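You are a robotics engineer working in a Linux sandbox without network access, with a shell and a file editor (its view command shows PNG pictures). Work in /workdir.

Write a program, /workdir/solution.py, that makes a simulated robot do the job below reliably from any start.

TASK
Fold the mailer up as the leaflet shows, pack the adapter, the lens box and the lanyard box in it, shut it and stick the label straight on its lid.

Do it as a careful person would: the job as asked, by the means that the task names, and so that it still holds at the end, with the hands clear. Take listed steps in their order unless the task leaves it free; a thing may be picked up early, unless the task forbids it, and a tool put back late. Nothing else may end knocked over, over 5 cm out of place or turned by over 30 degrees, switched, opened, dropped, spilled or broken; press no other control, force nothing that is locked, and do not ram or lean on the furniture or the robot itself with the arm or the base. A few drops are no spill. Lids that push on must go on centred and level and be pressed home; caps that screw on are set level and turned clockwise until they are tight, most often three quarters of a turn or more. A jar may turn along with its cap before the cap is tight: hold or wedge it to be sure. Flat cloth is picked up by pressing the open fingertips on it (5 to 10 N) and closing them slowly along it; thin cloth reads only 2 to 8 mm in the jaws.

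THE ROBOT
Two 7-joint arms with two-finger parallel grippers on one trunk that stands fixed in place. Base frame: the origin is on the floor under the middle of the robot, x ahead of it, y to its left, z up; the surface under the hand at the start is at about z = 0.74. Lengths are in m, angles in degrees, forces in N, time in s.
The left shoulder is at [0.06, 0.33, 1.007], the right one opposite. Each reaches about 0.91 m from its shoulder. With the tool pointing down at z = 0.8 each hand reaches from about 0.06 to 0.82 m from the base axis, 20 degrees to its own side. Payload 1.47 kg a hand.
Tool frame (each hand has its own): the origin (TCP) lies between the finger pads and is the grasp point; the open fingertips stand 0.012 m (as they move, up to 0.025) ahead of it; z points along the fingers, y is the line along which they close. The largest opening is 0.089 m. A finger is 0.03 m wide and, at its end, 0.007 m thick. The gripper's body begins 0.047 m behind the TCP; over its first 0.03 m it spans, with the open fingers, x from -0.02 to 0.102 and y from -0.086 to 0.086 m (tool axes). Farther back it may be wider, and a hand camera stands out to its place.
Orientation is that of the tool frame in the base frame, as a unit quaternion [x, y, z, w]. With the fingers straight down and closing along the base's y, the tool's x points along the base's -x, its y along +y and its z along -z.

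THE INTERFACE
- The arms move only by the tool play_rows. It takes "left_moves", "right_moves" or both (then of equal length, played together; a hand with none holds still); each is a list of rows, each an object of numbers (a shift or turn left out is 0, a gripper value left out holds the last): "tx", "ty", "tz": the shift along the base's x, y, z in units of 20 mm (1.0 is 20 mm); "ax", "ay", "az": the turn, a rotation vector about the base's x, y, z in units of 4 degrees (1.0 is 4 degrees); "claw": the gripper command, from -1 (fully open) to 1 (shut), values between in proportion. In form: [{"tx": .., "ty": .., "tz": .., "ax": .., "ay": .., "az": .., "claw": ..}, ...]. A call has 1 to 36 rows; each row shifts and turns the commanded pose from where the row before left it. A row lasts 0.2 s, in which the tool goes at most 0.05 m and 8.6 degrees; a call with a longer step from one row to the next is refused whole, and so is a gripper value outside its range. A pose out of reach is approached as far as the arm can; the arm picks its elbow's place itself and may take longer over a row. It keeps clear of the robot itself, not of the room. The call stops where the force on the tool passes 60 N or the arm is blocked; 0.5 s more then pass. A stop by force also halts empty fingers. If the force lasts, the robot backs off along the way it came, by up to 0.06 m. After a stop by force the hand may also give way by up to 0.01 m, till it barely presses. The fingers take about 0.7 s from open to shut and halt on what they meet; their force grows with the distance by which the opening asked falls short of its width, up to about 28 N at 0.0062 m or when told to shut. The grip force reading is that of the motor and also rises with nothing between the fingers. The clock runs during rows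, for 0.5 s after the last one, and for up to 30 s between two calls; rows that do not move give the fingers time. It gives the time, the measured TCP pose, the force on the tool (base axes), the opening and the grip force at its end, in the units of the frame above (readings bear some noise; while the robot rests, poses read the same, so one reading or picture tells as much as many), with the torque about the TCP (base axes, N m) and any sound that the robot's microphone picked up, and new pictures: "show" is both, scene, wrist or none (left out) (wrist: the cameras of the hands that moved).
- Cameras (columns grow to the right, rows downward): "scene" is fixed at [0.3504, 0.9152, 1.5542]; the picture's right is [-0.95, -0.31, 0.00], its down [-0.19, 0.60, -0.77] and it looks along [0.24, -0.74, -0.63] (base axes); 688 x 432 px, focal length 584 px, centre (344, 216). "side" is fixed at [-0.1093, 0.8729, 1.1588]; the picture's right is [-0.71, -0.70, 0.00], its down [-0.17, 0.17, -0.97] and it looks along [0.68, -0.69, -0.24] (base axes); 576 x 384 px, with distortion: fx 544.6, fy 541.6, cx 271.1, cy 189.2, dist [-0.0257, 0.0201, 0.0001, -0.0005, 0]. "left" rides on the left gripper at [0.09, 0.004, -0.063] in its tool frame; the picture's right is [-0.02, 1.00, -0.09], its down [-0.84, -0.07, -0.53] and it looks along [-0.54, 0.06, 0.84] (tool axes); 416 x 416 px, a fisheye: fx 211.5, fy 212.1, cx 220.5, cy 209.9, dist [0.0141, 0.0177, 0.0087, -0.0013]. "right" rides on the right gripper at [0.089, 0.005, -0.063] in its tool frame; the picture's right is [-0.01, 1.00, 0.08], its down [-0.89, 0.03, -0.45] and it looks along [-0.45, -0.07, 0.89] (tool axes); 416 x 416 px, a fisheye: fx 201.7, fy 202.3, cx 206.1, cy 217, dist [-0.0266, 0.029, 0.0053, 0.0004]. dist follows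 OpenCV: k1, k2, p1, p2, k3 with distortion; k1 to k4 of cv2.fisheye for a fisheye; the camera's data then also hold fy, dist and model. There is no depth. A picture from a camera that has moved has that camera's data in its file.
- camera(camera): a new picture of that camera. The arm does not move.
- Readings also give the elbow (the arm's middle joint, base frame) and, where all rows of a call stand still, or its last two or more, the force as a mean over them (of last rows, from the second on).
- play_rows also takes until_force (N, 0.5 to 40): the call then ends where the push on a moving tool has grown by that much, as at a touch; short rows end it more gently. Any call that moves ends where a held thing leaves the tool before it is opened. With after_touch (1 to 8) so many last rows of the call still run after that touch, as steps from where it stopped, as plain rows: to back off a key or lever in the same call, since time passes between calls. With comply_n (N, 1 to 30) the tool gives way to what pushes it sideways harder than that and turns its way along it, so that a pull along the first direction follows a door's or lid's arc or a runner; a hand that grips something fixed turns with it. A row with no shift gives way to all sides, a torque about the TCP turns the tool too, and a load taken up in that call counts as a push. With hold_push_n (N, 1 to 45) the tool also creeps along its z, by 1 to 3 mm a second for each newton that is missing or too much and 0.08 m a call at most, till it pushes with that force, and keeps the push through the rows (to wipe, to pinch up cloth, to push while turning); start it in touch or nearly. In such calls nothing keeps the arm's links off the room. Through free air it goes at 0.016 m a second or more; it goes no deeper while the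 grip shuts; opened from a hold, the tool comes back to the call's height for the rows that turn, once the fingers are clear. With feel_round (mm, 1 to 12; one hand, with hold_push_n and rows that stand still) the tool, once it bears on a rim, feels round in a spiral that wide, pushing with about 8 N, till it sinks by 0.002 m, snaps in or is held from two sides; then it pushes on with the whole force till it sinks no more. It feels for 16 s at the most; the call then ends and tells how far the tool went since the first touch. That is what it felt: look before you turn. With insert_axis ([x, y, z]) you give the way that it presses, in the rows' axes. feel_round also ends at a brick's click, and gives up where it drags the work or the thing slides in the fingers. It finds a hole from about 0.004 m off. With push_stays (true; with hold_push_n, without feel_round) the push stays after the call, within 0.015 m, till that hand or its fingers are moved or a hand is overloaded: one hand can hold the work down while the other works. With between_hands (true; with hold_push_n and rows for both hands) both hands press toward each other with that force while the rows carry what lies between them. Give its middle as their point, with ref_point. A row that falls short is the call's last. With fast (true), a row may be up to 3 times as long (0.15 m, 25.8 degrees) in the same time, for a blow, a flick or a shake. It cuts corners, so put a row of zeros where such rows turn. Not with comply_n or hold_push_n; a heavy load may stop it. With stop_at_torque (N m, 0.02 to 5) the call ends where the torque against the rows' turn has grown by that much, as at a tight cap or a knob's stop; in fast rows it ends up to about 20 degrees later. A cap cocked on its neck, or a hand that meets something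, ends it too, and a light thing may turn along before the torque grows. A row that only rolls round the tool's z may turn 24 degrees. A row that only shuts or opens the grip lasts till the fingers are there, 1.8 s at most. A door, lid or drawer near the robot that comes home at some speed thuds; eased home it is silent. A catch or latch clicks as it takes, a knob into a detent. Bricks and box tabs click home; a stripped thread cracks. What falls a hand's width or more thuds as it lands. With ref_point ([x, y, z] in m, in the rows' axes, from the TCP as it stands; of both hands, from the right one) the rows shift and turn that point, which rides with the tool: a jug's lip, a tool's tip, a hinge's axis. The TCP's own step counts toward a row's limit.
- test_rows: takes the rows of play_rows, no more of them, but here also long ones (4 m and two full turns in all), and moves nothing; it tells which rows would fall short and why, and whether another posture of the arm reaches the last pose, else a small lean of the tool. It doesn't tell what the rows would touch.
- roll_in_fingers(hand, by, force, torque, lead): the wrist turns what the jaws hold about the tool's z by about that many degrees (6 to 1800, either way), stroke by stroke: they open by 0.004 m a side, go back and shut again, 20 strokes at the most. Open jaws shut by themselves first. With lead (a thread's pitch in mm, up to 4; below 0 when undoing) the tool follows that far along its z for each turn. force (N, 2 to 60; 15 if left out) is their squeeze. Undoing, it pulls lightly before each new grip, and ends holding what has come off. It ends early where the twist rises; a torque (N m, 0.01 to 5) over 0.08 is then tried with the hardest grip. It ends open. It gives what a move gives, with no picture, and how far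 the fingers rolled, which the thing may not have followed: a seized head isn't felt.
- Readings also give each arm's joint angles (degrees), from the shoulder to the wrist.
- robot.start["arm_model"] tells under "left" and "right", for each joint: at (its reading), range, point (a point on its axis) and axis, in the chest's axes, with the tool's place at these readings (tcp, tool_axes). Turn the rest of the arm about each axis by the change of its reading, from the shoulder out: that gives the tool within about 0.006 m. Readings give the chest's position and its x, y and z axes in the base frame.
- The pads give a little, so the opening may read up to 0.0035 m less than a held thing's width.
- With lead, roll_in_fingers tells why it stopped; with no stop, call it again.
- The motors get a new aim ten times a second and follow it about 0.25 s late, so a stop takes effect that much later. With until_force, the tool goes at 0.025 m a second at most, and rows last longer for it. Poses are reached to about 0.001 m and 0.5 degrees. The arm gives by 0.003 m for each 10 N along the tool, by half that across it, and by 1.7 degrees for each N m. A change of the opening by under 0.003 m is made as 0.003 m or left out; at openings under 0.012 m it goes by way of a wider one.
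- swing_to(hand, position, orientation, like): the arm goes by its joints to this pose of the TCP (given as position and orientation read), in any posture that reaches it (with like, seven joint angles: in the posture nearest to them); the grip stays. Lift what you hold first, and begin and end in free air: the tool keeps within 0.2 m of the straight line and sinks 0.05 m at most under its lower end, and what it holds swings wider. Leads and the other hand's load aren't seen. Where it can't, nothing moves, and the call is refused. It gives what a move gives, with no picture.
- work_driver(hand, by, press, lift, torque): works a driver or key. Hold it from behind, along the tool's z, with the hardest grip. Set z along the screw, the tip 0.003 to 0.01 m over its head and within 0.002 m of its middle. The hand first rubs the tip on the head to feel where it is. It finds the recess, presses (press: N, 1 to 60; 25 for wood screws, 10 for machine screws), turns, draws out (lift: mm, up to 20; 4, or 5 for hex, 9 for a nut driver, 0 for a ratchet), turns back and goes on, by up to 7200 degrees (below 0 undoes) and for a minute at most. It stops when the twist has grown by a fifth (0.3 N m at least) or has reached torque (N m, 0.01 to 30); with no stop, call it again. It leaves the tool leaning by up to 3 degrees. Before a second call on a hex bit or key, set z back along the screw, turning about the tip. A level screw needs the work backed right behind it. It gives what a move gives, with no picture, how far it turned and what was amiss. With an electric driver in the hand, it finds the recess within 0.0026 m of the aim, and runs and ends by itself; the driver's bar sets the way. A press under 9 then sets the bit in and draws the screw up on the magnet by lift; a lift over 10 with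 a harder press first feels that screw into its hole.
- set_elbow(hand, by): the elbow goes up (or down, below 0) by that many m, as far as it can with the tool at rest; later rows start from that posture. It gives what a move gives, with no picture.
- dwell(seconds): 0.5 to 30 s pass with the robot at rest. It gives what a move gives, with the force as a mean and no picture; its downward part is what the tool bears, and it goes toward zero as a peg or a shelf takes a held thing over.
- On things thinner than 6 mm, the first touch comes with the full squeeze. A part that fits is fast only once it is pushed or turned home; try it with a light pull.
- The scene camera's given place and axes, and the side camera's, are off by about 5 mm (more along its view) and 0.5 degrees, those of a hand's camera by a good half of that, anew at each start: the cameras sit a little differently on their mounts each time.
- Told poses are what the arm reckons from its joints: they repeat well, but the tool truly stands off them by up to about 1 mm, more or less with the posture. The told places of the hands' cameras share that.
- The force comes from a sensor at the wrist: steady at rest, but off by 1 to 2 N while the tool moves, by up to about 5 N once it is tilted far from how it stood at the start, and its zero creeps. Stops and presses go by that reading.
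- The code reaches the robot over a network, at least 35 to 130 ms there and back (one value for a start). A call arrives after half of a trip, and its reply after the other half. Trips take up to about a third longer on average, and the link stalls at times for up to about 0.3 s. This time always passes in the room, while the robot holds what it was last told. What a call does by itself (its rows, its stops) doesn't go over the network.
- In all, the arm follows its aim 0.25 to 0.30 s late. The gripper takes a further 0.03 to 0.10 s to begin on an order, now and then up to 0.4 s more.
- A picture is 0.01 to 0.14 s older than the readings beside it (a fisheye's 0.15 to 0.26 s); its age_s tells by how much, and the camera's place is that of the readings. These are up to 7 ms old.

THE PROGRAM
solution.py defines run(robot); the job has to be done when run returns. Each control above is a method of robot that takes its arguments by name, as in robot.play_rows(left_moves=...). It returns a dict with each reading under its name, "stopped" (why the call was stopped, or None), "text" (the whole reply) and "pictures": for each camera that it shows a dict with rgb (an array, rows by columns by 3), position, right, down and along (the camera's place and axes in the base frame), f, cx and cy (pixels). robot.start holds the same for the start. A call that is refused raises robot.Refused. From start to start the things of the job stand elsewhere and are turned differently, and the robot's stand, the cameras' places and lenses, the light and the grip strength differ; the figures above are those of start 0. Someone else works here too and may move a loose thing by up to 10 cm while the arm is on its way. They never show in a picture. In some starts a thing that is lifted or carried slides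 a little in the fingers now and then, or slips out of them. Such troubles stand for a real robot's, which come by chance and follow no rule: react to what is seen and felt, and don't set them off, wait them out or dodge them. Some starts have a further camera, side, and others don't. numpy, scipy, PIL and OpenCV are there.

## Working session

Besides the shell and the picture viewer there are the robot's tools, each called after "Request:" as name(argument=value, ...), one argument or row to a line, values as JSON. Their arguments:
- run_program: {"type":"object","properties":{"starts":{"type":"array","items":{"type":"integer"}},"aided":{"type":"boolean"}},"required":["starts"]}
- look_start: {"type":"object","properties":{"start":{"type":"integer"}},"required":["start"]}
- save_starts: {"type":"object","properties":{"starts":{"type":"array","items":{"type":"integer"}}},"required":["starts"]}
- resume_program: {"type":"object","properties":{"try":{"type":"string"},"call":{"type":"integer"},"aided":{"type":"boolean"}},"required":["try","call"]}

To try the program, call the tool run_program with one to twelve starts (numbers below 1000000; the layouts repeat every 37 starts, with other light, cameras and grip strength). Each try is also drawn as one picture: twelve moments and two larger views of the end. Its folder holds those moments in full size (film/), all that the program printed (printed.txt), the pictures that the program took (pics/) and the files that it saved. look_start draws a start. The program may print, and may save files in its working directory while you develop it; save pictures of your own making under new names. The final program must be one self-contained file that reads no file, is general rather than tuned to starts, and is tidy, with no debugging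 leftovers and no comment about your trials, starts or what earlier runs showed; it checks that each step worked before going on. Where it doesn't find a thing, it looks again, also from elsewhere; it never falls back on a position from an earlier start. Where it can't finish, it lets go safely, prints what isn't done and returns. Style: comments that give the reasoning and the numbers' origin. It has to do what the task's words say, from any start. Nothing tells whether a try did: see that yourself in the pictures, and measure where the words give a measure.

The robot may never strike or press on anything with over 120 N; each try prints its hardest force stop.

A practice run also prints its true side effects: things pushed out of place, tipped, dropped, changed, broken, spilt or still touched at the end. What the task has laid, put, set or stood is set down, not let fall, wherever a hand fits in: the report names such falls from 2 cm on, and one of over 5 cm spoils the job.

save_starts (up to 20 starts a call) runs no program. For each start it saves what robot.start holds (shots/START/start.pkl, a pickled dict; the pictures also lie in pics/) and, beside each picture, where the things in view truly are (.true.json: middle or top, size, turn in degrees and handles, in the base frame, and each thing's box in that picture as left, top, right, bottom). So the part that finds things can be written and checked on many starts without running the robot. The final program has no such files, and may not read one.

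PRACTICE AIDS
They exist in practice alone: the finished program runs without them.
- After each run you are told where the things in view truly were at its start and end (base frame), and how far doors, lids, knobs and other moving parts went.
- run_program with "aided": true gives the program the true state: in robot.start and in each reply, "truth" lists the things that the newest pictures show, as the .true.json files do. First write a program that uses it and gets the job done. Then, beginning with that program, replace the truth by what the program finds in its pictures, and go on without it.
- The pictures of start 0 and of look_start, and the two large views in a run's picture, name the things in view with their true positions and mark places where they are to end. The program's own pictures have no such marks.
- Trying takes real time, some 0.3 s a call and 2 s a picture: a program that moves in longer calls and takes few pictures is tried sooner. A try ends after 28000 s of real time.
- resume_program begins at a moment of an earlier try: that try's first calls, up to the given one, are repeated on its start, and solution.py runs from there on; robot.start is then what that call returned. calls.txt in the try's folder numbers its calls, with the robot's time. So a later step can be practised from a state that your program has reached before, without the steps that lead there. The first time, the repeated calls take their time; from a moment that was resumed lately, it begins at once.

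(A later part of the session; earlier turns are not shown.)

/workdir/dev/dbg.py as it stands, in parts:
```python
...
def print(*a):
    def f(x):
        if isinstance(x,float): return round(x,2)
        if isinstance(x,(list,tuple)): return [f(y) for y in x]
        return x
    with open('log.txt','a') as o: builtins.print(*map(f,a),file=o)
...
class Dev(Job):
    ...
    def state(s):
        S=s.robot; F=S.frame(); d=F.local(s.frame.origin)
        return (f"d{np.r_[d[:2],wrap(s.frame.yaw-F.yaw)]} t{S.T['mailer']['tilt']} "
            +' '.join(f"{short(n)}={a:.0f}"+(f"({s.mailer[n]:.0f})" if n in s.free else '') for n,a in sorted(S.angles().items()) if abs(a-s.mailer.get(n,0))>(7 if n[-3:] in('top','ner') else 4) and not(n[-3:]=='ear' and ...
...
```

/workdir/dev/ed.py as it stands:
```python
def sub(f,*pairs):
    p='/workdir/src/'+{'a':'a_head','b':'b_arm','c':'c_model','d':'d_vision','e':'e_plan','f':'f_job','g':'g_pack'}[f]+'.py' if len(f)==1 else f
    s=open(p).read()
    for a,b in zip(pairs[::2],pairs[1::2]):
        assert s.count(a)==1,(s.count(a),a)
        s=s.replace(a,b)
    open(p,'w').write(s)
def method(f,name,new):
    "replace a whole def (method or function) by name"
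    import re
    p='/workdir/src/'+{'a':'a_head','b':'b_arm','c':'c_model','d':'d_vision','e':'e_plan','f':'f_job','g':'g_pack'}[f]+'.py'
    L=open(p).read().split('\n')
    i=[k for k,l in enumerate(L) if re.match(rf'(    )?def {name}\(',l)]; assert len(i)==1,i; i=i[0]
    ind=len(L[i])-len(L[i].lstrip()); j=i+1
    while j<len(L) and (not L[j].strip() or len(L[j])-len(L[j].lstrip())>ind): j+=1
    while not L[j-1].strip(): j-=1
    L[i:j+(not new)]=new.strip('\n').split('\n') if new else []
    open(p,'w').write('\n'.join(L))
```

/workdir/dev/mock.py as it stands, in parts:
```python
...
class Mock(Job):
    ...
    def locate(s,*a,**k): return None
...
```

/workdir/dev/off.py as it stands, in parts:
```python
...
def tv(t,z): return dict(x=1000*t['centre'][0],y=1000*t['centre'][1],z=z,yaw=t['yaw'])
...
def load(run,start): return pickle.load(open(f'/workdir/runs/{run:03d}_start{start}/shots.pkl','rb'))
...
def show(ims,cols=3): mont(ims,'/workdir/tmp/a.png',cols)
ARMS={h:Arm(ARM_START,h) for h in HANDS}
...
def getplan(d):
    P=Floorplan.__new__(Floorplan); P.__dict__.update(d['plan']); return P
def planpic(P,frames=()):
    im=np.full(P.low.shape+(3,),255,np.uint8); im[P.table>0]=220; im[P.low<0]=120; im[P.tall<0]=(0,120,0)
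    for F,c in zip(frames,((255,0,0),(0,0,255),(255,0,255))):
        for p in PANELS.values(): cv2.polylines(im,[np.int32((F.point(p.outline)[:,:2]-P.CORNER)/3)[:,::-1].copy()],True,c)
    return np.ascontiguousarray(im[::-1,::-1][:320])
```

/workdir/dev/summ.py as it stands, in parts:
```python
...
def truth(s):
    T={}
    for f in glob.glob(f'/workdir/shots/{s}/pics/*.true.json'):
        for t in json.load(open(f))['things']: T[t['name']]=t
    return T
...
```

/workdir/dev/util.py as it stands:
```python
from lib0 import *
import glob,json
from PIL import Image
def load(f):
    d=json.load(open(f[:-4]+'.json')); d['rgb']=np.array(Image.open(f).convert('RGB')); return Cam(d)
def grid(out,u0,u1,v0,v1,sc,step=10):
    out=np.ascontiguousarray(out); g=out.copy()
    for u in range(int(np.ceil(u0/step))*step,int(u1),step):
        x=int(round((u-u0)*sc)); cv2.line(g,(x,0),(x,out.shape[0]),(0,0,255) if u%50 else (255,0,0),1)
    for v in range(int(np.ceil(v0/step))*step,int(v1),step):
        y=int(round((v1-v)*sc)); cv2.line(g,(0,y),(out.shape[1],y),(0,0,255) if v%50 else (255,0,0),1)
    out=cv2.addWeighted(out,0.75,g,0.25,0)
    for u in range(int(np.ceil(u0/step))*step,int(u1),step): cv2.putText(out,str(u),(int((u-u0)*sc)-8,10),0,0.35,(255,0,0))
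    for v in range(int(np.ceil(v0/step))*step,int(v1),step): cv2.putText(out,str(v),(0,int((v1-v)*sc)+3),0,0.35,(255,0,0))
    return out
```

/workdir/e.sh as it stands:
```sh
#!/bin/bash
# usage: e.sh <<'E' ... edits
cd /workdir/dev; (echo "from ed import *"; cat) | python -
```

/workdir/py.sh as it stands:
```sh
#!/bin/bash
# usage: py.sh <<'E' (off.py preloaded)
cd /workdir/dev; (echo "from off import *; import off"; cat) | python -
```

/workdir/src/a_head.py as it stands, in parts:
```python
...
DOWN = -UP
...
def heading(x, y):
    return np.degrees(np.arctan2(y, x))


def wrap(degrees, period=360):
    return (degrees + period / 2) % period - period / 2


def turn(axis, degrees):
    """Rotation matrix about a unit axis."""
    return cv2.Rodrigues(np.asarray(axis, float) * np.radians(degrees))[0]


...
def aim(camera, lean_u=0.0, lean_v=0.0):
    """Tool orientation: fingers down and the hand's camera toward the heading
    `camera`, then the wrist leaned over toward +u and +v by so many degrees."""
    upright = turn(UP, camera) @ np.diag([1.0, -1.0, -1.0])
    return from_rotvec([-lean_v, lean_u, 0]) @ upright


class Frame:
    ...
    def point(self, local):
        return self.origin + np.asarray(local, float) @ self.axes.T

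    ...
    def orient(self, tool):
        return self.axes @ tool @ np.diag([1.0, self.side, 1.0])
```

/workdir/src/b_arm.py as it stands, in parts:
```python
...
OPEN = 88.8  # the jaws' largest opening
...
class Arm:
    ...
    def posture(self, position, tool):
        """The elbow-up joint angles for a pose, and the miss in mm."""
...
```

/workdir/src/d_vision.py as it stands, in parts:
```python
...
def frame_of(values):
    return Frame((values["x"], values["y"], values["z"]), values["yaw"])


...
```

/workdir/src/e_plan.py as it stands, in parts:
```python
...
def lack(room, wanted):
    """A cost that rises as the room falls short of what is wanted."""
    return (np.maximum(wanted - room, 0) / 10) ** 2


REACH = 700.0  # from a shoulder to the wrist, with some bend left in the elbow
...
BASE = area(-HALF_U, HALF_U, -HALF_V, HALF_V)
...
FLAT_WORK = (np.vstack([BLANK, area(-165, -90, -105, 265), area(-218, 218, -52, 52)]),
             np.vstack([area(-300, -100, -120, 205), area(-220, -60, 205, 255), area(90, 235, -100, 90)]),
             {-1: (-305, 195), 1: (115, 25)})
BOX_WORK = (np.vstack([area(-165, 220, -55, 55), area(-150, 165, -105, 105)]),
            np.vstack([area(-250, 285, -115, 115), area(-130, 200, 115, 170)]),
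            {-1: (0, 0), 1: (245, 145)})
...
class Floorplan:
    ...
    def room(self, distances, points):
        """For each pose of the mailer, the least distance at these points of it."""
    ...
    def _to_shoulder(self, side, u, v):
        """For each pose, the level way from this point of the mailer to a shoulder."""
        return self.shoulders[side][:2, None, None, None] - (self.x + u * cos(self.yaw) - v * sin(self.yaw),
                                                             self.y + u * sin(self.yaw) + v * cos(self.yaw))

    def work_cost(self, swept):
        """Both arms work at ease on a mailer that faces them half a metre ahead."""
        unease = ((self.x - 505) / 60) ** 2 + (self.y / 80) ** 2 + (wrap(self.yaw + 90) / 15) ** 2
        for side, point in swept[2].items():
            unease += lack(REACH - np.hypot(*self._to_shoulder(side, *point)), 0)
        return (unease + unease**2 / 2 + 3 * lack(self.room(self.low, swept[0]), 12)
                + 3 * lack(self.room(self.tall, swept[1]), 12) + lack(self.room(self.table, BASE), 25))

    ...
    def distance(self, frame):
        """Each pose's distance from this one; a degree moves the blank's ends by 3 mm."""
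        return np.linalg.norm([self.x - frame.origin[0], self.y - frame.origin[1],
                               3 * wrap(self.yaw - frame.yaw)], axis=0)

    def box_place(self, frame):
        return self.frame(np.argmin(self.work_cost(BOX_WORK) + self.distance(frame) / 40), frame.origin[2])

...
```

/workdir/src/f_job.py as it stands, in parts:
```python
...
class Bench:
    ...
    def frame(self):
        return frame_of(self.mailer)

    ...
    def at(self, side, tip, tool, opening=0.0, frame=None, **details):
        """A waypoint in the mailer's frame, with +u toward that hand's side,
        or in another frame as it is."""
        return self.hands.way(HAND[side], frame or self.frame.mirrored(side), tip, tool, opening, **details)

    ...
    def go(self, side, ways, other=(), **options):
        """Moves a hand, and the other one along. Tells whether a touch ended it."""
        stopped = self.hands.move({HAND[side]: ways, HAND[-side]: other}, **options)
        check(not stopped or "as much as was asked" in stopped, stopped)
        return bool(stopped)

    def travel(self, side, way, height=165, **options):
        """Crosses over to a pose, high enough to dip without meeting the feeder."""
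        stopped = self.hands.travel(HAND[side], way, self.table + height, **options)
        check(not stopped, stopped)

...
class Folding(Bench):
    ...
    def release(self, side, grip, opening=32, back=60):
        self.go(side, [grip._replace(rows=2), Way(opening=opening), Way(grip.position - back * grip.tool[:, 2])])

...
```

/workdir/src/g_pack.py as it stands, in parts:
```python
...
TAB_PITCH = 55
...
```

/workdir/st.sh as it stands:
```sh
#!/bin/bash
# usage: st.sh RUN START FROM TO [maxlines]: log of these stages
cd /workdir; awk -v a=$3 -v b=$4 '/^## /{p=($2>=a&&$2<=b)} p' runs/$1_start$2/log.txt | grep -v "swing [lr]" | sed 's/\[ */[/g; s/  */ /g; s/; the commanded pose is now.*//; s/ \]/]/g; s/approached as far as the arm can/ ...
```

Request:
resume_program(
  try="078_start0",
  call=407,
  aided=true,
)

```text
start 0: the program ran to its end; ended at 869 s after 57 calls; force stops 0; side effects: wo box right side is still touched; wo box left side is still touched; picture: runs/079_start0/film.png
truly, at the start (base frame, m): mailer middle [0.585, -0.047, 0.741], turned -89.0 degrees; adapter middle [0.747, 0.438, 0.756], turned 23.0 degrees; mailer inside top [0.589, -0.047, 0.743], turned -89.0 degrees; lens box middle [0.664, 0.383, 0.754], turned 123.0 degrees; lanyard box middle [0.58, 0.317, 0.752], turned 15.0 degrees; label middle [0.601, -0.356, 0.815], turned -122.0 degrees; mailer front wall middle [0.509, -0.048, 0.741], turned to 0.0 degrees (shut 90.0, open 0.0); mailer right outer wall middle [0.586, -0.169, 0.741], turned to -0.0 degrees (shut 90.0, open 0.0); mailer right front ear middle [0.512, -0.158, 0.741], turned to -0.0 degrees (shut 90.0, open 0.0); mailer back wall middle [0.66, -0.045, 0.741], turned to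 -0.0 degrees (shut 90.0, open 0.0); mailer right wall top middle [0.587, -0.201, 0.741], turned to -0.0 degrees (shut 90.0, open 0.0); mailer right back ear middle [0.66, -0.155, 0.741], turned to 0.0 degrees (shut 90.0, open 0.0); mailer right inner wall middle [0.587, -0.233, 0.741], turned to -0.0 degrees (shut 90.0, open 0.0); mailer left front ear middle [0.509, 0.062, 0.741], turned to -0.0 degrees (shut 90.0, open 0.0); mailer left outer wall middle [0.583, 0.076, 0.741], turned to -0.0 degrees (shut 90.0, open 0.0); mailer lid middle [0.734, -0.044, 0.741], turned to -0.0 degrees (shut 90.0, open 0.0)
truly, at the end (base frame, m): mailer middle [0.579, -0.001, 0.789], turned -92.0 degrees; adapter middle [0.558, 0.001, 0.791], turned 88.0 degrees; mailer inside top [0.581, -0.001, 0.793], turned -92.0 degrees; lens box middle [0.559, -0.052, 0.79], turned -92.0 degrees; lanyard box middle [0.567, 0.052, 0.791], turned -92.0 degrees; label middle [0.54, -0.014, 0.833], turned -92.0 degrees; mailer right back ear middle [0.579, -0.09, 0.827], turned to 90.0 degrees (shut 90.0, open 0.0); mailer left back ear middle [0.584, 0.09, 0.826], turned to 90.0 degrees (shut 90.0, open 0.0); mailer left outer wall middle [0.563, 0.093, 0.811], turned to 90.4 degrees (shut 90.0, open 0.0); mailer right outer wall middle [0.558, -0.093, 0.813], turned to 90.4 degrees (shut 90.0, open 0.0); mailer left wall top middle [0.545, 0.09, 0.833], turned to 94.1 degrees (shut 90.0, open 0.0); mailer right wall top middle [0.54, -0.088, 0.835], turned to 94.1 degrees (shut 90.0, open 0.0); mailer left inner wall middle [0.563, 0.086, 0.811], turned to 85.1 degrees (shut 90.0, open 0.0); mailer right inner wall middle [0.558, -0.086, 0.813], turned to 85.2 degrees (shut 90.0, open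 0.0); mailer left lid wing middle [0.56, 0.081, 0.817], turned to 92.7 degrees (shut 90.0, open 0.0); mailer right lid wing middle [0.556, -0.08, 0.818], turned to 94.2 degrees (shut 90.0, open 0.0)
truly, parts that move: mailer front wall turns from 90 (shut) to 0 (open) degrees: 0 at the start, 0 to 149.1 on the way, 89.1 at the end; mailer right outer wall turns from 90 (shut) to 0 (open) degrees: -0 at the start, -1.9 to 90.4 on the way, 90.4 at the end; mailer right front ear turns from 90 (shut) to 0 (open) degrees: -0 at the start, -36.6 to 150.7 on the way, 89.4 at the end; mailer back wall turns from 90 (shut) to 0 (open) degrees: -0 at the start, -0 to 150.2 on the way, 91.3 at the end; mailer right wall top turns from 90 (shut) to 0 (open) degrees: -0 at the start, -0.6 to 99.4 on the way, 94.1 at the end; mailer right back ear turns from 90 (shut) to 0 (open) degrees: 0 at the start, -32.7 to 151.5 on the way, 90 at the end; mailer right inner wall turns from 90 (shut) to 0 (open) degrees: -0 at the start, -1.5 to 98 on the way, 85.2 at the end; mailer left front ear turns from 90 (shut) to 0 (open) degrees: -0 at the start, -36.6 to 151.6 on the way, 89.4 at the end
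```

```bash
cd /workdir && ./st.sh 079 0 15 16 | sed 's/d\[[^]]*\]//'; sed -n 5,16p runs/078_start14/log.txt >/dev/null; grep -n "^  \[19[0-9]\]\|^  19[0-9]" runs/078_start14/log.txt | head -3 | cut -c1-250; cat dev/mock.py
```

```text
## 15 lay the label on the lid call 407 t=761
 415 under R [388 41 70] w55.7 [0 -1 0]  t0 lab[357 57 75]y-32t0
 417 pinched R [380 28 79] w0.3 [0 -1 0]  t0 lab[356 59 84]y-31t6
 419 lift R [380 29 82] w0.3 [0 -1 0]  t0 lab[356 60 86]y-31t11
 421 lift R [381 28 84] w0.3 [0 -1 0]  t0 lab[356 60 87]y-31t14
 423 lift R [380 28 87] w0.3 [0 -1 0]  t0 lab[356 60 88]y-32t17
 425 lift R [381 29 90] w0.3 [0 -1 0]  t0 lab[357 60 90]y-32t21
 430 loc l m0.87/186 mv [1 0 0]  t0 lab[361 63 143]y-28t58
 435 over L [-73 58 134] w0.0 [0 -1 0]  t0 lab[15 12 99]y3t58
label -1.94 -1.67 1.62 0.98
 439 laid L [-73 58 134] w0.0 [0 -1 0]  t0 lab[15 -2 68]y0t1
 441 tacked L [13 4 66] w0.0 [0 -2 7]  t0 lab[15 -2 67]y-1t4
 limits RJ7=176
## 16 press the label on straight call 443 t=815
 451 end L [-74 58 134] w0.0 [0 -1 1]  t0 lab[15 -2 59]y0t3
label -1.23 -1.51 0.08 0.97
 460 loc l m0.84/205 mv [0 1 0]  t0 lab[15 -2 59]y0t3
 463 hang L [-105 5 89] w0.0 [-12 -1 0] R [103 8 91] w0.0 [12 -1 -1]  t39 lab[14 -39 93]y0t42
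 464 hang L [-105 5 89] w0.0 [-12 -1 0] R [103 8 91] w0.0 [12 -1 -1]  t39 lab[14 -39 93]y0t42
DONE 869.2 170.36
71:  191 loc l m0.85/183 mv [0 0 0] d[-0.4 -0.3  0. ] t0 B=72(73) F=88(86) LI=1(-2) LT=1(1) RFE=-26 lid(-3) LO(46) 
72:  [194] play_rows: ['right hand out of reach, approached as far as the arm can: row 25 (row 25: the arm is stretched; short by 0.005 m and 5.0 degrees)']
73:  [195] play_rows: ['right hand out of reach, approached as far as the arm can: row 2 (row 2: the arm is stretched; short by 0.007 m and 6.0 degrees)']
"reach check: mock.py first last [layouts]"
exec(open("/workdir/dev/off.py").read())
import builtins
START=pickle.load(open('/workdir/shots/0/start.pkl','rb')); POSES=pickle.load(open('/workdir/tmp/poses.pkl','rb'))
POSES[24]=(dict(x=525,y=-150,z=746,yaw=-90),dict(x=525,y=-105,z=746,yaw=-90),truth(24))
REAL={h:Arm(ARM_START,h) for h in HANDS}
for a in REAL.values(): a.limits[:,6]=-173,173; a.limits[0,3]=30
class Robot:
    class Refused(Exception): pass
    def __init__(s):
        s.start=START; s.r=dict(START,stopped=None,text=''); s.t=0; s.log={}; s.trace=[]
        s.p={h:1000*np.array(START[h+'_position']) for h in HANDS}; s.R={h:Rotation.from_quat(START[h+'_orientation']).as_matrix() for h in HANDS}; s.q={h:np.array(START[h+'_joint angles']) for h in HANDS}; s.w=dict.fromkeys(HANDS,OPEN)
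    def out(s):
        for h in HANDS: s.r.update({h+'_position':s.p[h]/1000,h+'_orientation':Rotation.from_matrix(s.R[h]).as_quat(),h+'_joint angles':s.q[h],h+'_gripper_width':s.w[h]/1000})
        return dict(s.r)
    def play_rows(s,**k):
        f=sys._getframe(); w=[]
        while f:
            if f.f_code.co_filename.endswith(('f_job.py','g_pack.py')) and f.f_code.co_name not in('go','travel'): w.append(f'{f.f_code.co_name}:{f.f_lineno}')
            f=f.f_back
        n=max(len(k.get(h+'_moves',[])) for h in HANDS); s.t+=0.2*n+0.6
        for i in range(n):
          for h in HANDS:
            if h+'_moves' not in k: continue
            r=k[h+'_moves'][i]; d=vec(r['tx'],r['ty'],r['tz'],r['ax'],r['ay'],r['az'])
            if 'claw' in r: s.w[h]=(1-r['claw'])/2*OPEN
            if np.abs(d).max()<1e-6: continue
            s.p[h]=s.p[h]+20*d[:3]; s.R[h]=from_rotvec(4*d[3:])@s.R[h]; q,m=REAL[h].solve(s.p[h],s.R[h],s.q[h]); s.q[h]=q
            for key,val,lim in(('miss',m,1),('J3',abs(q[2]),65),('J4',q[3],168)):
                if val>lim: K=f'{w[0]} {h[0].upper()}{key}'; s.log[K]=max(s.log.get(K,0),int(val))
          s.trace.append((w[0],dict(s.p),dict(s.R),dict(s.w)))
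        return s.out()
    def swing_to(s,hand,position,orientation,like): s.q[hand]=np.array(like); s.t+=2; return s.out()
    def dwell(s,seconds): s.t+=seconds; return s.out()
def check(*a): pass
def print(*a): pass
def flap_angle(*a): return 85
class Mock(Job):
    def note(s,*a): pass
    def look(s,side): return None
    def locate(s,*a,**k): return None
def job(s):
    F,B,T=POSES[s]; R=Robot(); J=Mock(R); J.mailer={**dict.fromkeys(PANELS,0.0),**F}; J.T=T
    class P: box_place=lambda f:frame_of(B)
    J.plan=P; J.place=J.frame; J.feeder=tv(T['label'],F['z']); J.park(1); J.park(-1); return J,R
if __name__=='__main__':
    a,b=map(int,sys.argv[1:3])
    for s in map(int,sys.argv[3:]) if sys.argv[3:] else POSES:
        J,R=job(s)
        if a>3: J.mailer['front']=82
        if a>4: J.mailer['back']=72
        if a>6: J.mailer.update(POSES[s][1],front=89,back=89); J.place=J.frame
        for n,f in J.steps()[a:b+1]: f()
        builtins.print(s,[int(POSES[s][a>6][k]) for k in('x','y','yaw')],int(R.t),'; '.join(f'{k} {v}' for k,v in R.log.items()))
```

```bash
cd /workdir; ./e.sh <<'E'
sub('e','{-1: (-305, 195), 1: (115, 25)})','[(-1, -305, 195), (-1, -270, 215), (1, 115, 25)])',
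'{-1: (0, 0), 1: (245, 145)})','[(-1, 0, 0), (-1, -400, 100), (1, 245, 145), (1, 400, 100)])',
'''        for side, point in swept[2].items():
            unease += lack(REACH - np.hypot(*self._to_shoulder(side, *point)), 0)''','''        for wrist in swept[2]:
            unease += lack(REACH - np.hypot(*self._to_shoulder(*wrist)), 0)''',
'each wrist goes.','the wrists go (side, u, v).')
sub('e','[(-1, -305, 195), (-1, -270, 215), (1, 115, 25)]','[(-1, -305, 195), (1, 115, 25)]')
sub('f','''self.travel(side, now(110, 46), 130)
        self.go(side, [now(70, 46), now(0''','''self.travel(side, now(80, 46), 130)
        self.go(side, [now(0''','self.release(-side, grip, 46, 110)','self.release(-side, grip, 46, 80)')
E
cat dev/poses.py; ./py.sh <<'E'
ims=[]
for st in (7,11,14,15,22,31):
    d=state(78,st,1); P=getplan(d); F0=frame_of(d['mailer'])
    cost=P.work_cost(FLAT_WORK)+0.01*P.work_cost(BOX_WORK); a=np.argmin(cost); F=P.frame(a,740); B=P.box_place(F); b=np.argmin(P.distance(B))
    rooms=lambda W,n:[int(P.room(d,w).flat[n]) for d,w in((P.low,W[0]),(P.tall,W[1]),(P.table,BASE))]+[int(np.hypot(*P._to_shoulder(*w)).flat[n]) for w in W[2]]
    print(st,'A',F.origin[:2],F.yaw,rooms(FLAT_WORK,a),'B',B.origin[:2],B.yaw,rooms(BOX_WORK,b)); ims.append(planpic(P,(F0,F,B))[40:,30:470])
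show(ims,3)
E
```

```text
"work poses of all layouts -> tmp/poses.pkl"
from p1 import *
out={}
for s in range(37):
    try: T,M,tray,feeder,label,im=layout(s)
    except KeyError as e: print(s,e); continue
    g=np.median(im[150:200,150:280].reshape(-1,3)[np.ptp(im[150:200,150:280].reshape(-1,3),axis=1)<50],axis=0)
    h=cv2.cvtColor(np.float32(im/g),cv2.COLOR_RGB2HSV); m=np.uint8((abs(h[...,0]-43)<23)&(h[...,1]>0.4)&(h[...,2]>.3)); b=np.zeros_like(m)
    for p in PANELS.values(): cv2.fillPoly(b,[px(M.point(p.outline))],1)
    m[cv2.dilate(b,square(11))>0]=0; m[160:]=0; q=np.argwhere(cv2.medianBlur(m,3)); q=np.stack([1100-3*q[:,0],650-3*q[:,1]],-1)
    leaf=[np.vstack([q+35*vec(cos(a),sin(a)) for a in range(0,360,45)])] if len(q) else []
    P=Floorplan(tray,[feeder,label]+leaf,np.vstack([tray,feeder,M.point(BLANK*0.9)]),{-1:vec(60,330),1:vec(60,-330)})
    a=np.argmin(P.work_cost(FLAT_WORK)+0.01*P.work_cost(BOX_WORK)); F=P.frame(a,M.origin[2]); B=P.box_place(F); b=np.argmin(P.distance(B))
    rooms=lambda W,n:[int(P.room(d,w).flat[n]) for d,w in((P.low,W[0]),(P.tall,W[1]),(P.table,BASE))]
    out[s]=(values_of(F),values_of(B),T); print(s,F.origin[:2],F.yaw,rooms(FLAT_WORK,a),B.origin[:2],B.yaw,rooms(BOX_WORK,b))
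pickle.dump(out,open('/workdir/tmp/poses.pkl','wb'))
7 A [450. -30.] -97.5 [15, 8, 21, 628, 439] B [465.  30.] -105.0 [3, 9, 21, 503, 608, 489, 401]
11 A [555. 135.] -90.0 [3, 9, -10, 698, 626] B [555. 165.] -97.5 [21, 3, 3, 521, 682, 649, 548]
14 A [ 540. -195.] -90.0 [-3, 10, -35, 710, 505] B [ 600. -120.] -97.5 [10, 12, 15, 703, 694, 654, 620]
15 A [510. 165.] -82.5 [24, 6, 28, 625, 622] B [510. 210.] -82.5 [53, 4, 42, 465, 575, 701, 621]
22 A [ 540. -120.] -90.0 [12, 147, 15, 690, 513] B [ 555. -105.] -90.0 [12, 111, 18, 658, 596, 640, 620]
31 A [495.  75.] -82.5 [18, 8, 69, 593, 558] B [510. 120.] -82.5 [30, 3, 84, 496, 535, 665, 605]
```

View /workdir/tmp/a.png

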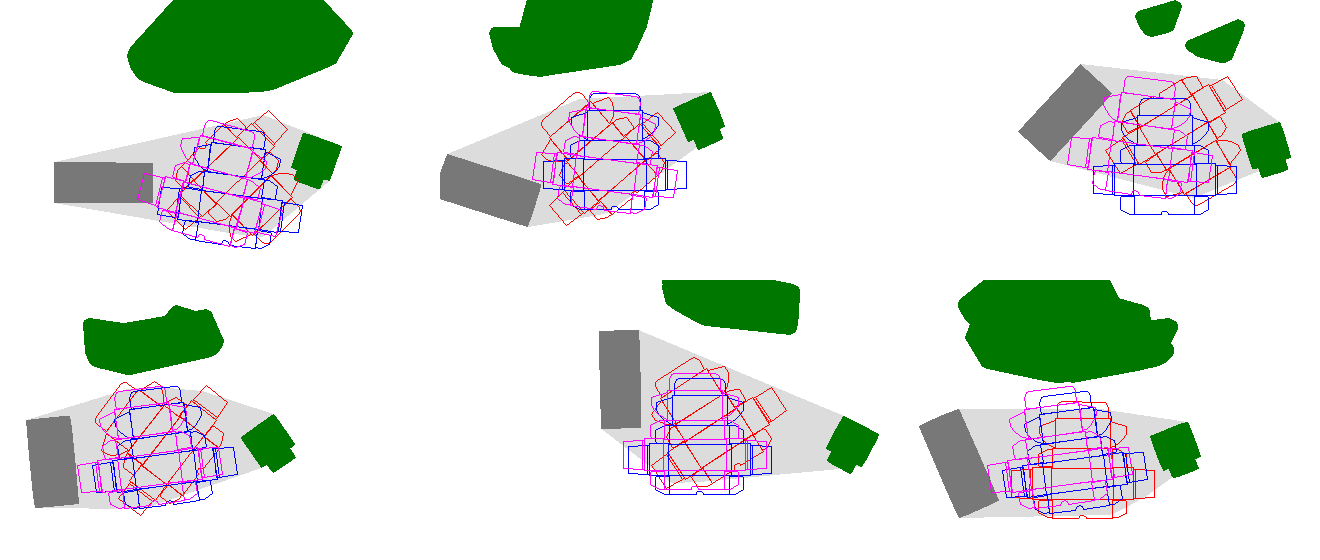

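```bash
cd /workdir/dev && python p1.py 14 22 11 24 2>&1 | cut -c1-220
```

```text
14 [((1, 1, 180), 38, 15, 0.0)] A [ 540. -195.] -90.0 [-3, 12, -35] B [ 585. -120.] -97.5 [21, 15, 3] 1s
22 'picking tray'
11 [((-1, -1, 180), 10, 9, 1.4)] A [555. 135.] -90.0 [3, 9, -10] B [555. 165.] -97.5 [21, 3, 3] 1s
24 'picking tray'
```

View /workdir/tmp/a.png

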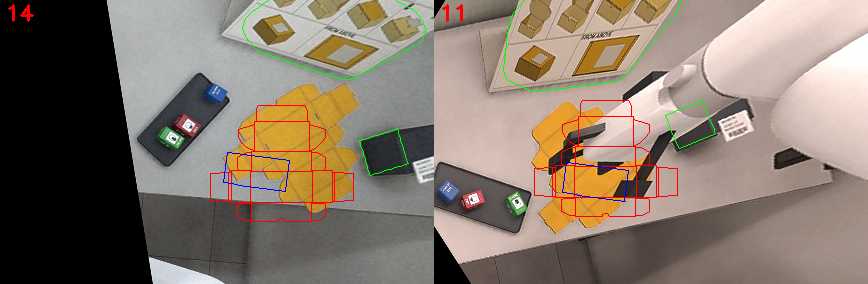

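```bash
cd /workdir/dev && python poses.py > /dev/null 2>&1; python - <<'E'
from ed import *
sub('/workdir/dev/mock.py','''    def locate(s,*a,**k): return None
''','''    def locate(s,*a,**k): return None
    def find(s,*a): return s.feeder,None
    def see_label(s,*a): return 0,np.zeros(3)
''',"('J4',q[3],168))","('J4',q[3],168),('J7',abs(q[6]),172))")
E
python mock.py 15 16 2>&1 | cut -c1-200 | awk 'NF>5'
```

```text
0 [555, 0, -90] 87 peel_label:216 RJ7 173; peel_label:216 RJ3 114; peel_label:218 RJ3 119; peel_label:218 RJ7 173; peel_label:219 RJ3 119; peel_label:221 RJ3 112; peel_label:224 RJ3 112; lay_label:266
3 [495, 30, -90] 84 lay_label:266 RJ7 173; lay_label:268 RJ7 173; lay_label:276 RJ7 173; lay_label:280 RJ7 173; lay_label:280 RJ3 120; overlook:93 RJ3 172
4 [510, 0, -90] 85 lay_label:266 RJ3 71; lay_label:266 RJ7 173; lay_label:268 RJ7 173; lay_label:276 RJ7 173; lay_label:280 RJ7 173; lay_label:280 RJ3 124; overlook:93 RJ3 172
6 [540, 45, -97] 82 lay_label:266 RJ7 173; lay_label:268 RJ7 173; lay_label:276 RJ7 173; lay_label:280 RJ7 173; lay_label:280 RJ3 74; overlook:93 RJ3 85; overlook:93 RJ7 173
7 [465, 30, -105] 96 peel_label:216 RJ7 173; peel_label:218 RJ7 173; peel_label:218 RJ3 104; peel_label:219 RJ3 103; peel_label:219 RJ7 173; peel_label:221 RJ3 95; peel_label:221 RJ7 172; peel_label:2
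12 [510, 75, -90] 83 lay_label:266 RJ7 173; lay_label:268 RJ7 173; lay_label:276 RJ7 173; lay_label:280 RJ7 173; lay_label:280 RJ3 77; overlook:93 RJ3 172
13 [480, 45, -90] 86 peel_label:216 RJ7 172; peel_label:218 RJ7 173; peel_label:218 RJ3 99; peel_label:219 RJ3 98; peel_label:219 RJ7 173; peel_label:221 RJ3 89; peel_label:221 RJ7 173; peel_label:224
14 [585, -120, -97] 85 watch_lid:239 Lmiss 5; lay_label:268 RJ7 173; lay_label:276 RJ7 173; lay_label:280 RJ7 173; lay_label:280 RJ3 128; overlook:93 RJ3 172
15 [510, 210, -82] 84 find_label:196 RJ3 73; lay_label:276 RJ7 173; lay_label:280 RJ7 172
16 [525, -60, -90] 87 lay_label:266 RJ3 83; lay_label:266 RJ7 173; lay_label:268 RJ7 173; lay_label:276 RJ7 173; lay_label:276 RJ3 69; lay_label:280 RJ3 138; lay_label:280 RJ7 173; overlook:93 RJ3 172
17 [510, 30, -82] 86 lay_label:268 RJ7 173; lay_label:276 RJ7 173; lay_label:280 RJ7 173
18 [525, 135, -82] 82 lay_label:276 RJ7 173; lay_label:280 RJ7 172
19 [540, 0, -90] 85 peel_label:216 RJ7 173; peel_label:218 RJ7 173; peel_label:218 RJ3 97; peel_label:219 RJ3 95; peel_label:219 RJ7 173; peel_label:221 RJ3 84; peel_label:221 RJ7 172; peel_label:224 
20 [585, 15, -90] 82 peel_label:218 RJ7 173; peel_label:219 RJ7 173; peel_label:221 RJ7 172; lay_label:268 RJ7 172; lay_label:276 RJ7 173
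21 [510, -45, -90] 85 peel_label:218 RJ3 143; peel_label:219 RJ3 142; peel_label:221 RJ3 159; peel_label:224 RJ3 156; lay_label:266 RJ3 152; lay_label:266 RJ7 173; lay_label:268 Rmiss 2; lay_label:268
23 [510, -90, -90] 86 lay_label:266 RJ3 68; lay_label:266 RJ7 173; lay_label:268 RJ3 94; lay_label:268 RJ7 173; lay_label:276 RJ3 101; lay_label:276 RJ7 173; lay_label:280 RJ3 101; lay_label:280 RJ7 1
25 [525, 30, -82] 85 lay_label:268 RJ7 173; lay_label:276 RJ7 173; lay_label:280 RJ7 172
26 [465, 0, -97] 97 peel_label:218 RJ7 173; peel_label:219 RJ7 173; lay_label:266 RJ7 173; lay_label:280 RJ7 172; overlook:93 RJ7 173
27 [555, -60, -82] 84 peel_label:218 RJ7 173; peel_label:219 RJ7 173; peel_label:221 RJ7 172; lay_label:276 RJ7 173; lay_label:280 RJ7 172
28 [540, 120, -82] 82 peel_label:218 RJ7 172; peel_label:219 RJ7 173; peel_label:221 RJ7 172; lay_label:276 RJ7 173; lay_label:280 RJ7 172
29 [510, -15, -82] 81 peel_label:218 RJ7 172; peel_label:219 RJ7 173; lay_label:268 RJ7 173; lay_label:276 RJ7 173; lay_label:280 RJ7 173; lay_label:280 RJ3 135; overlook:93 RJ3 172
31 [510, 135, -82] 87 find_label:196 RJ3 69; lay_label:276 RJ7 173; lay_label:280 RJ7 172
34 [525, 105, -90] 84 peel_label:218 Rmiss 1; peel_label:218 RJ7 173; peel_label:219 RJ7 173; peel_label:219 RJ3 68; peel_label:221 RJ3 68; peel_label:221 RJ7 172; lay_label:266 RJ7 172; lay_label:268
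24 [525, -105, -90] 85 lay_label:268 Rmiss 1; lay_label:268 RJ7 173; lay_label:276 RJ3 80; lay_label:276 RJ7 173; lay_label:280 RJ3 146; lay_label:280 RJ7 172; overlook:93 RJ3 172
```

```bash
cd /workdir && ./e.sh <<'E'
sub('g','self.at(1, (-90, -50, 140), aim(0, -25, -10), OPEN, label)','self.at(1, (65, -50, 135), aim(180, 10, -10), OPEN, label)',
'turned @ aim(0, 0, TAB_PITCH - 90)','turned @ aim(180, 0, TAB_PITCH - 90)','aim(180, 25, 12), corner=DOWN','aim(180, 25, 20), corner=DOWN',
'self.at(-1, (75, 60, 135), aim(180, 20, 10))','self.at(-1, (75, 55, 135), aim(165, 25, 3))')
E
cd dev; python mock.py 15 16 2>&1 | cut -c1-200 | awk 'NF>5'; echo; python mock.py 4 6 2>&1 | cut -c1-220 | awk 'NF>5'
```

```text
3 [495, 30, -90] 101 peel_label:218 RJ7 172; peel_label:224 RJ7 173
4 [510, 0, -90] 102 peel_label:224 RJ7 173; lay_label:266 RJ3 98
12 [510, 75, -90] 84 peel_label:216 RJ7 173; peel_label:218 RJ7 173; peel_label:219 RJ7 173; peel_label:221 RJ7 172
14 [585, -120, -97] 104 peel_label:216 RJ7 172; peel_label:224 RJ7 173; peel_label:224 RJ3 71; lay_label:266 RJ3 72; lay_label:278 Lmiss 7; lay_label:281 Lmiss 7; press_label:286 Lmiss 8; press_label:
15 [510, 210, -82] 81 peel_label:218 Rmiss 3; peel_label:218 RJ7 173; peel_label:218 RJ3 67; peel_label:219 RJ7 173; peel_label:219 RJ3 65; peel_label:221 RJ3 66; peel_label:221 RJ7 172
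16 [525, -60, -90] 84 peel_label:218 RJ7 173; peel_label:218 RJ3 106; peel_label:219 RJ3 106; peel_label:219 RJ7 173; peel_label:221 RJ3 98; peel_label:221 RJ7 172; peel_label:224 RJ3 108; peel_label:
17 [510, 30, -82] 82 peel_label:218 RJ7 173; peel_label:219 RJ7 173; peel_label:219 RJ3 65; peel_label:221 RJ3 65; peel_label:221 RJ7 172; lay_label:266 RJ3 101
21 [510, -45, -90] 82 peel_label:218 Rmiss 1; peel_label:218 RJ7 173; peel_label:219 RJ7 173; peel_label:219 RJ3 67; peel_label:221 RJ3 66; peel_label:221 RJ7 173; lay_label:266 RJ3 73
25 [525, 30, -82] 79 peel_label:216 RJ7 172; peel_label:218 RJ7 172; peel_label:219 RJ7 172; peel_label:221 RJ7 173
31 [510, 135, -82] 80 peel_label:218 RJ7 173; peel_label:218 RJ3 101; peel_label:219 RJ3 100; peel_label:219 RJ7 173; peel_label:221 RJ3 91; peel_label:221 RJ7 172; peel_label:224 RJ3 81; peel_label:2
24 [525, -105, -90] 82 lay_label:266 RJ3 71

0 [555, -15, -90] 241 fold_ears:450 LJ7 172; fold_ears:450 RJ7 172
3 [495, 15, -90] 239 fold_ears:450 LJ7 173; fold_ears:450 LJ3 72; fold_ears:451 LJ3 67; fold_ears:451 LJ7 172; roll_side:513 LJ7 172; fold_ears:450 RJ7 173; fold_ears:450 RJ3 74; fold_ears:451 RJ3 69; fold_ears:451 RJ7 1
4 [510, 0, -90] 237 fold_ears:450 LJ7 173; fold_ears:450 LJ3 69; fold_ears:451 LJ3 65; fold_ears:450 RJ7 173; fold_ears:450 RJ3 69; fold_ears:451 RJ3 65
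6 [525, 45, -82] 248 fold_ears:450 LJ3 75; fold_ears:450 LJ7 173; fold_ears:451 LJ3 70; fold_ears:451 LJ7 173; fold_ears:453 LJ3 69; roll_side:513 LJ7 173; fold_ears:450 RJ7 173; fold_ears:450 RJ3 74; fold_ears:451 RJ3 6
7 [450, -30, -97] 250 fold_ears:450 LJ7 173; fold_ears:450 LJ3 71; fold_ears:451 LJ3 66; fold_ears:451 LJ7 173; roll_side:513 LJ7 173; roll_side:515 LJ3 66; roll_side:519 LJ3 70; roll_side:524 LJ3 69; station:100 LJ3 65;
11 [555, 135, -90] 248 fold_ears:450 LJ7 173; roll_side:513 LJ7 172; roll_side:519 LJ3 66; roll_side:524 LJ3 65; fold_ears:450 RJ7 173
12 [525, 0, -75] 246 fold_ears:450 LJ3 80; fold_ears:450 LJ7 173; fold_ears:451 LJ3 71; fold_ears:451 LJ7 172; fold_ears:453 LJ3 96; station:100 LJ3 105; roll_side:513 LJ7 173; fold_ears:450 RJ7 173; fold_ears:450 RJ3 72
13 [480, 30, -90] 243 fold_ears:450 LJ7 173; fold_ears:450 LJ3 74; fold_ears:451 LJ3 68; fold_ears:451 LJ7 173; fold_ears:453 LJ3 65; roll_side:513 LJ7 173; roll_side:515 Lmiss 1; roll_side:515 LJ7 173; fold_ears:450 RJ3
14 [540, -195, -90] 242 raise_back:400 Lmiss 14; raise_back:402 Lmiss 12; raise_back:402 LJ3 73; raise_back:405 Lmiss 2; raise_back:405 LJ3 70; raise_back:407 LJ3 69; fold_back:427 LJ3 71; station:100 LJ3 72; fold_ears:4
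15 [495, 150, -75] 250 fold_ears:450 LJ3 84; fold_ears:450 LJ7 173; fold_ears:451 LJ3 76; fold_ears:451 LJ7 173; fold_ears:453 LJ3 117; station:100 LJ3 123; roll_side:513 Lmiss 1; roll_side:513 LJ7 173; roll_side:513 LJ3
16 [510, -90, -97] 241 fold_ears:450 LJ7 172; fold_ears:450 RJ7 173; roll_side:513 RJ7 173
17 [510, 30, -82] 241 fold_ears:450 LJ3 80; fold_ears:450 LJ7 173; fold_ears:451 LJ3 75; fold_ears:451 LJ7 173; fold_ears:453 LJ3 74; station:100 LJ3 68; fold_ears:450 RJ7 172; roll_side:513 RJ7 172; roll_side:515 RJ7 17
18 [540, 120, -82] 246 fold_ears:450 LJ7 173; fold_ears:450 LJ3 67; roll_side:513 LJ3 83; roll_side:513 LJ7 173; roll_side:515 LJ3 80; roll_side:515 LJ7 173; roll_side:519 LJ3 73; roll_side:524 LJ3 71; station:100 LJ3 66
19 [540, 0, -90] 236 fold_ears:450 LJ7 172; fold_ears:450 RJ7 172
20 [570, 0, -90] 246 raise_back:402 Lmiss 1; raise_back:405 LJ3 76; raise_back:407 LJ3 74; fold_back:427 LJ3 76; station:100 LJ3 75; fold_ears:450 LJ7 172; fold_ears:450 RJ7 173; fold_ears:451 RJ7 172
21 [510, -45, -90] 239 fold_ears:450 LJ7 173; fold_ears:450 LJ3 72; fold_ears:451 LJ3 67; fold_ears:453 LJ3 66; fold_ears:450 RJ7 173; fold_ears:450 RJ3 66; fold_ears:451 RJ7 172; roll_side:513 RJ7 173
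23 [495, -150, -90] 240 fold_ears:450 LJ7 173; fold_ears:453 LJ3 73; station:100 LJ3 79; fold_ears:450 RJ7 173; roll_side:513 RJ7 173; roll_side:519 RJ3 69; roll_side:524 RJ3 68
25 [525, 30, -82] 243 fold_ears:450 LJ3 75; fold_ears:450 LJ7 173; fold_ears:451 LJ3 71; fold_ears:451 LJ7 172; fold_ears:453 LJ3 70; fold_ears:450 RJ7 172; roll_side:513 RJ7 172; roll_side:515 RJ7 172
26 [465, 0, -90] 245 fold_ears:450 LJ3 78; fold_ears:450 LJ7 173; fold_ears:451 LJ3 72; fold_ears:451 LJ7 172; fold_ears:453 LJ3 71; station:100 LJ3 69; roll_side:513 LJ7 173; fold_ears:450 RJ3 85; fold_ears:450 RJ7 173;
27 [555, -105, -82] 241 fold_ears:450 LJ7 173; fold_ears:453 LJ3 70; station:100 LJ3 75; fold_ears:450 RJ7 172; fold_ears:451 RJ7 172; roll_side:513 RJ7 173
28 [555, 105, -82] 244 fold_ears:450 LJ7 173; roll_side:513 LJ7 173; fold_ears:450 RJ7 173; fold_ears:451 RJ7 172
29 [510, -15, -82] 242 fold_ears:450 LJ3 82; fold_ears:450 LJ7 173; fold_ears:451 LJ3 74; fold_ears:453 LJ3 96; station:100 LJ3 101; fold_ears:450 RJ7 172; roll_side:513 RJ7 173
31 [510, 90, -90] 246 fold_ears:450 LJ7 173; roll_side:513 LJ3 68; roll_side:513 LJ7 173; roll_side:515 LJ3 83; roll_side:515 LJ7 173; station:100 LJ3 81; fold_ears:450 RJ7 173
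34 [525, 60, -90] 244 fold_ears:450 LJ7 173; roll_side:513 LJ7 173; fold_ears:450 RJ7 172; fold_ears:450 RJ3 68; fold_ears:453 RJ3 77; station:100 RJ3 82
36 [570, 45, -82] 238 fold_ears:450 LJ7 173; fold_ears:450 LJ3 66; fold_ears:450 RJ7 173; fold_ears:451 RJ7 172
24 [525, -150, -90] 240 fold_ears:450 LJ7 172; station:100 LJ3 67; fold_ears:450 RJ7 173; roll_side:513 RJ7 173; roll_side:515 RJ3 65; roll_side:519 RJ3 69; roll_side:524 RJ3 68
```

```bash
cd /workdir && ./py.sh <<'E'
P=pickle.load(open('/workdir/tmp/poses.pkl','rb')); A=ARMS['right']
L=[]
for s in range(37):
    T=truth(s)
    if 'label' in T: L.append((s,frame_of(tv(T['label'],815))))
for pitch,skew in product((40,55,65),(-20,0,20)):
    tool=aim(180,0,pitch-90)@turn((0,1,0),skew)
    r=[(A.posture(F.point((35,-12,25)),F.orient(tool)),s) for s,F in L]
    b=[A.posture(frame_of(P[s][1]).point((50,-12,85)),frame_of(P[s][1]).orient(tool)) for s in P]
    print(pitch,skew,np.round(-tool[:,2],2),'feeder',[(s,int(j[6]),int(j[2]),int(m)) for (j,m),s in r if abs(j[6])>165 or m>1][:7],'J4',int(max(j[3] for (j,m),s in r)),'box',int(max(abs(j[6]) for j,m in b)),int(max(abs(j[2]) for j,m in b)))
E
```

```text
40 -20 [-0.3 -0.7  0.6] feeder [] J4 168 box 36 0
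40 0 [-0.  -0.8  0.6] feeder [] J4 170 box 59 0
40 20 [ 0.3 -0.7  0.6] feeder [] J4 169 box 86 51
55 -20 [-0.3 -0.5  0.8] feeder [] J4 159 box 16 0
55 0 [-0.  -0.6  0.8] feeder [(2, 168, 0, 0), (3, 168, -10, 0), (5, 173, -1, 0), (14, 169, -10, 0), (15, 171, -2, 0), (16, 166, 3, 0), (30, 168, -6, 0)] J4 166 box 27 1
55 20 [ 0.3 -0.5  0.8] feeder [(1, -169, 23, 0), (2, 174, -5, 0), (3, -171, 34, 0), (4, 168, -4, 0), (5, -180, 10, 0), (6, -165, 12, 0), (8, 173, -1, 0)] J4 163 box 79 39
65 -20 [-0.3 -0.4  0.8] feeder [] J4 152 box 19 0
65 0 [-0.  -0.4  0.9] feeder [(4, -168, 3, 0), (23, 173, -15, 0)] J4 160 box 41 1
65 20 [ 0.3 -0.4  0.8] feeder [(4, -173, 10, 0), (23, -172, 28, 0), (30, -165, 13, 0), (35, -169, 0, 0)] J4 152 box 150 26
```

```bash
cd /workdir && ./py.sh <<'E'
P=pickle.load(open('/workdir/tmp/poses.pkl','rb')); A=ARMS['right']
L=[frame_of(tv(truth(s)['label'],815)) for s in range(37) if 'label' in truth(s)]
print(len(L),A.limits[:,4:6].T, sorted(int(wrap(F.yaw+90-heading(*(F.origin-A.shoulder)[:2]))) for F in L))
for pitch,skew in ((20,0),(30,0),(40,0),(55,0),(55,-20),(70,0),(80,0),(90,0)):
    tool=aim(180,0,pitch-90)@turn((0,1,0),skew)
    r=np.array([np.r_[A.posture(F.point((35,-12,z)),F.orient(tool))] for F in L for z in (0,100)])
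    b=np.array([np.r_[A.posture(frame_of(P[s][1]).point((50,-12,85)),frame_of(P[s][1]).orient(tool))] for s in P])
    f=lambda r:' '.join(f'J{j+1}[{r[:,j].min():.0f},{r[:,j].max():.0f}]' for j in (3,4,5,6))+f' |J6|{np.abs(r[:,5]).min():.0f} m{r[:,7].max():.0f}'
    print(pitch,skew,f(r),'| box',f(b))
E
```

```text
37 [[-172.  172.]
 [ -92.  175.]] [-31, -29, -25, -25, -22, -21, -18, -17, -15, -14, -10, -9, -6, -4, -4, -3, 0, 0, 5, 7, 7, 10, 10, 13, 16, 16, 17, 19, 20, 21, 29, 30, 36, 38, 46, 49, 51]
20 0 J4[99,173] J5[-167,155] J6[-92,66] J7[-170,140] |J6|33 m0 | box J4[102,150] J5[-150,-92] J6[48,67] J7[51,79] |J6|48 m0
30 0 J4[99,175] J5[-163,152] J6[-80,57] J7[-94,159] |J6|18 m0 | box J4[101,147] J5[-146,-88] J6[34,56] J7[43,72] |J6|34 m0
40 0 J4[98,173] J5[-147,147] J6[-58,50] J7[-98,162] |J6|3 m0 | box J4[101,143] J5[-137,-77] J6[19,46] J7[29,60] |J6|19 m0
55 0 J4[96,166] J5[-110,112] J6[-25,43] J7[-173,170] |J6|0 m0 | box J4[98,140] J5[-96,-52] J6[6,37] J7[-1,27] |J6|6 m0
55 -20 J4[110,159] J5[-146,109] J6[-30,50] J7[-159,158] |J6|1 m0 | box J4[75,135] J5[-72,-43] J6[34,67] J7[-5,17] |J6|34 m0
70 0 J4[86,157] J5[-37,37] J6[4,52] J7[-167,-28] |J6|4 m0 | box J4[93,141] J5[-36,-20] J6[15,40] J7[-55,-2] |J6|15 m0
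80 0 J4[76,149] J5[-11,13] J6[21,61] J7[-156,-50] |J6|21 m0 | box J4[85,135] J5[-15,-6] J6[27,48] J7[-68,-21] |J6|27 m0
90 0 J4[64,140] J5[-0,0] J6[36,73] J7[-145,-61] |J6|36 m0 | box J4[73,126] J5[0,0] J6[40,62] J7[-73,-35] |J6|40 m0
```

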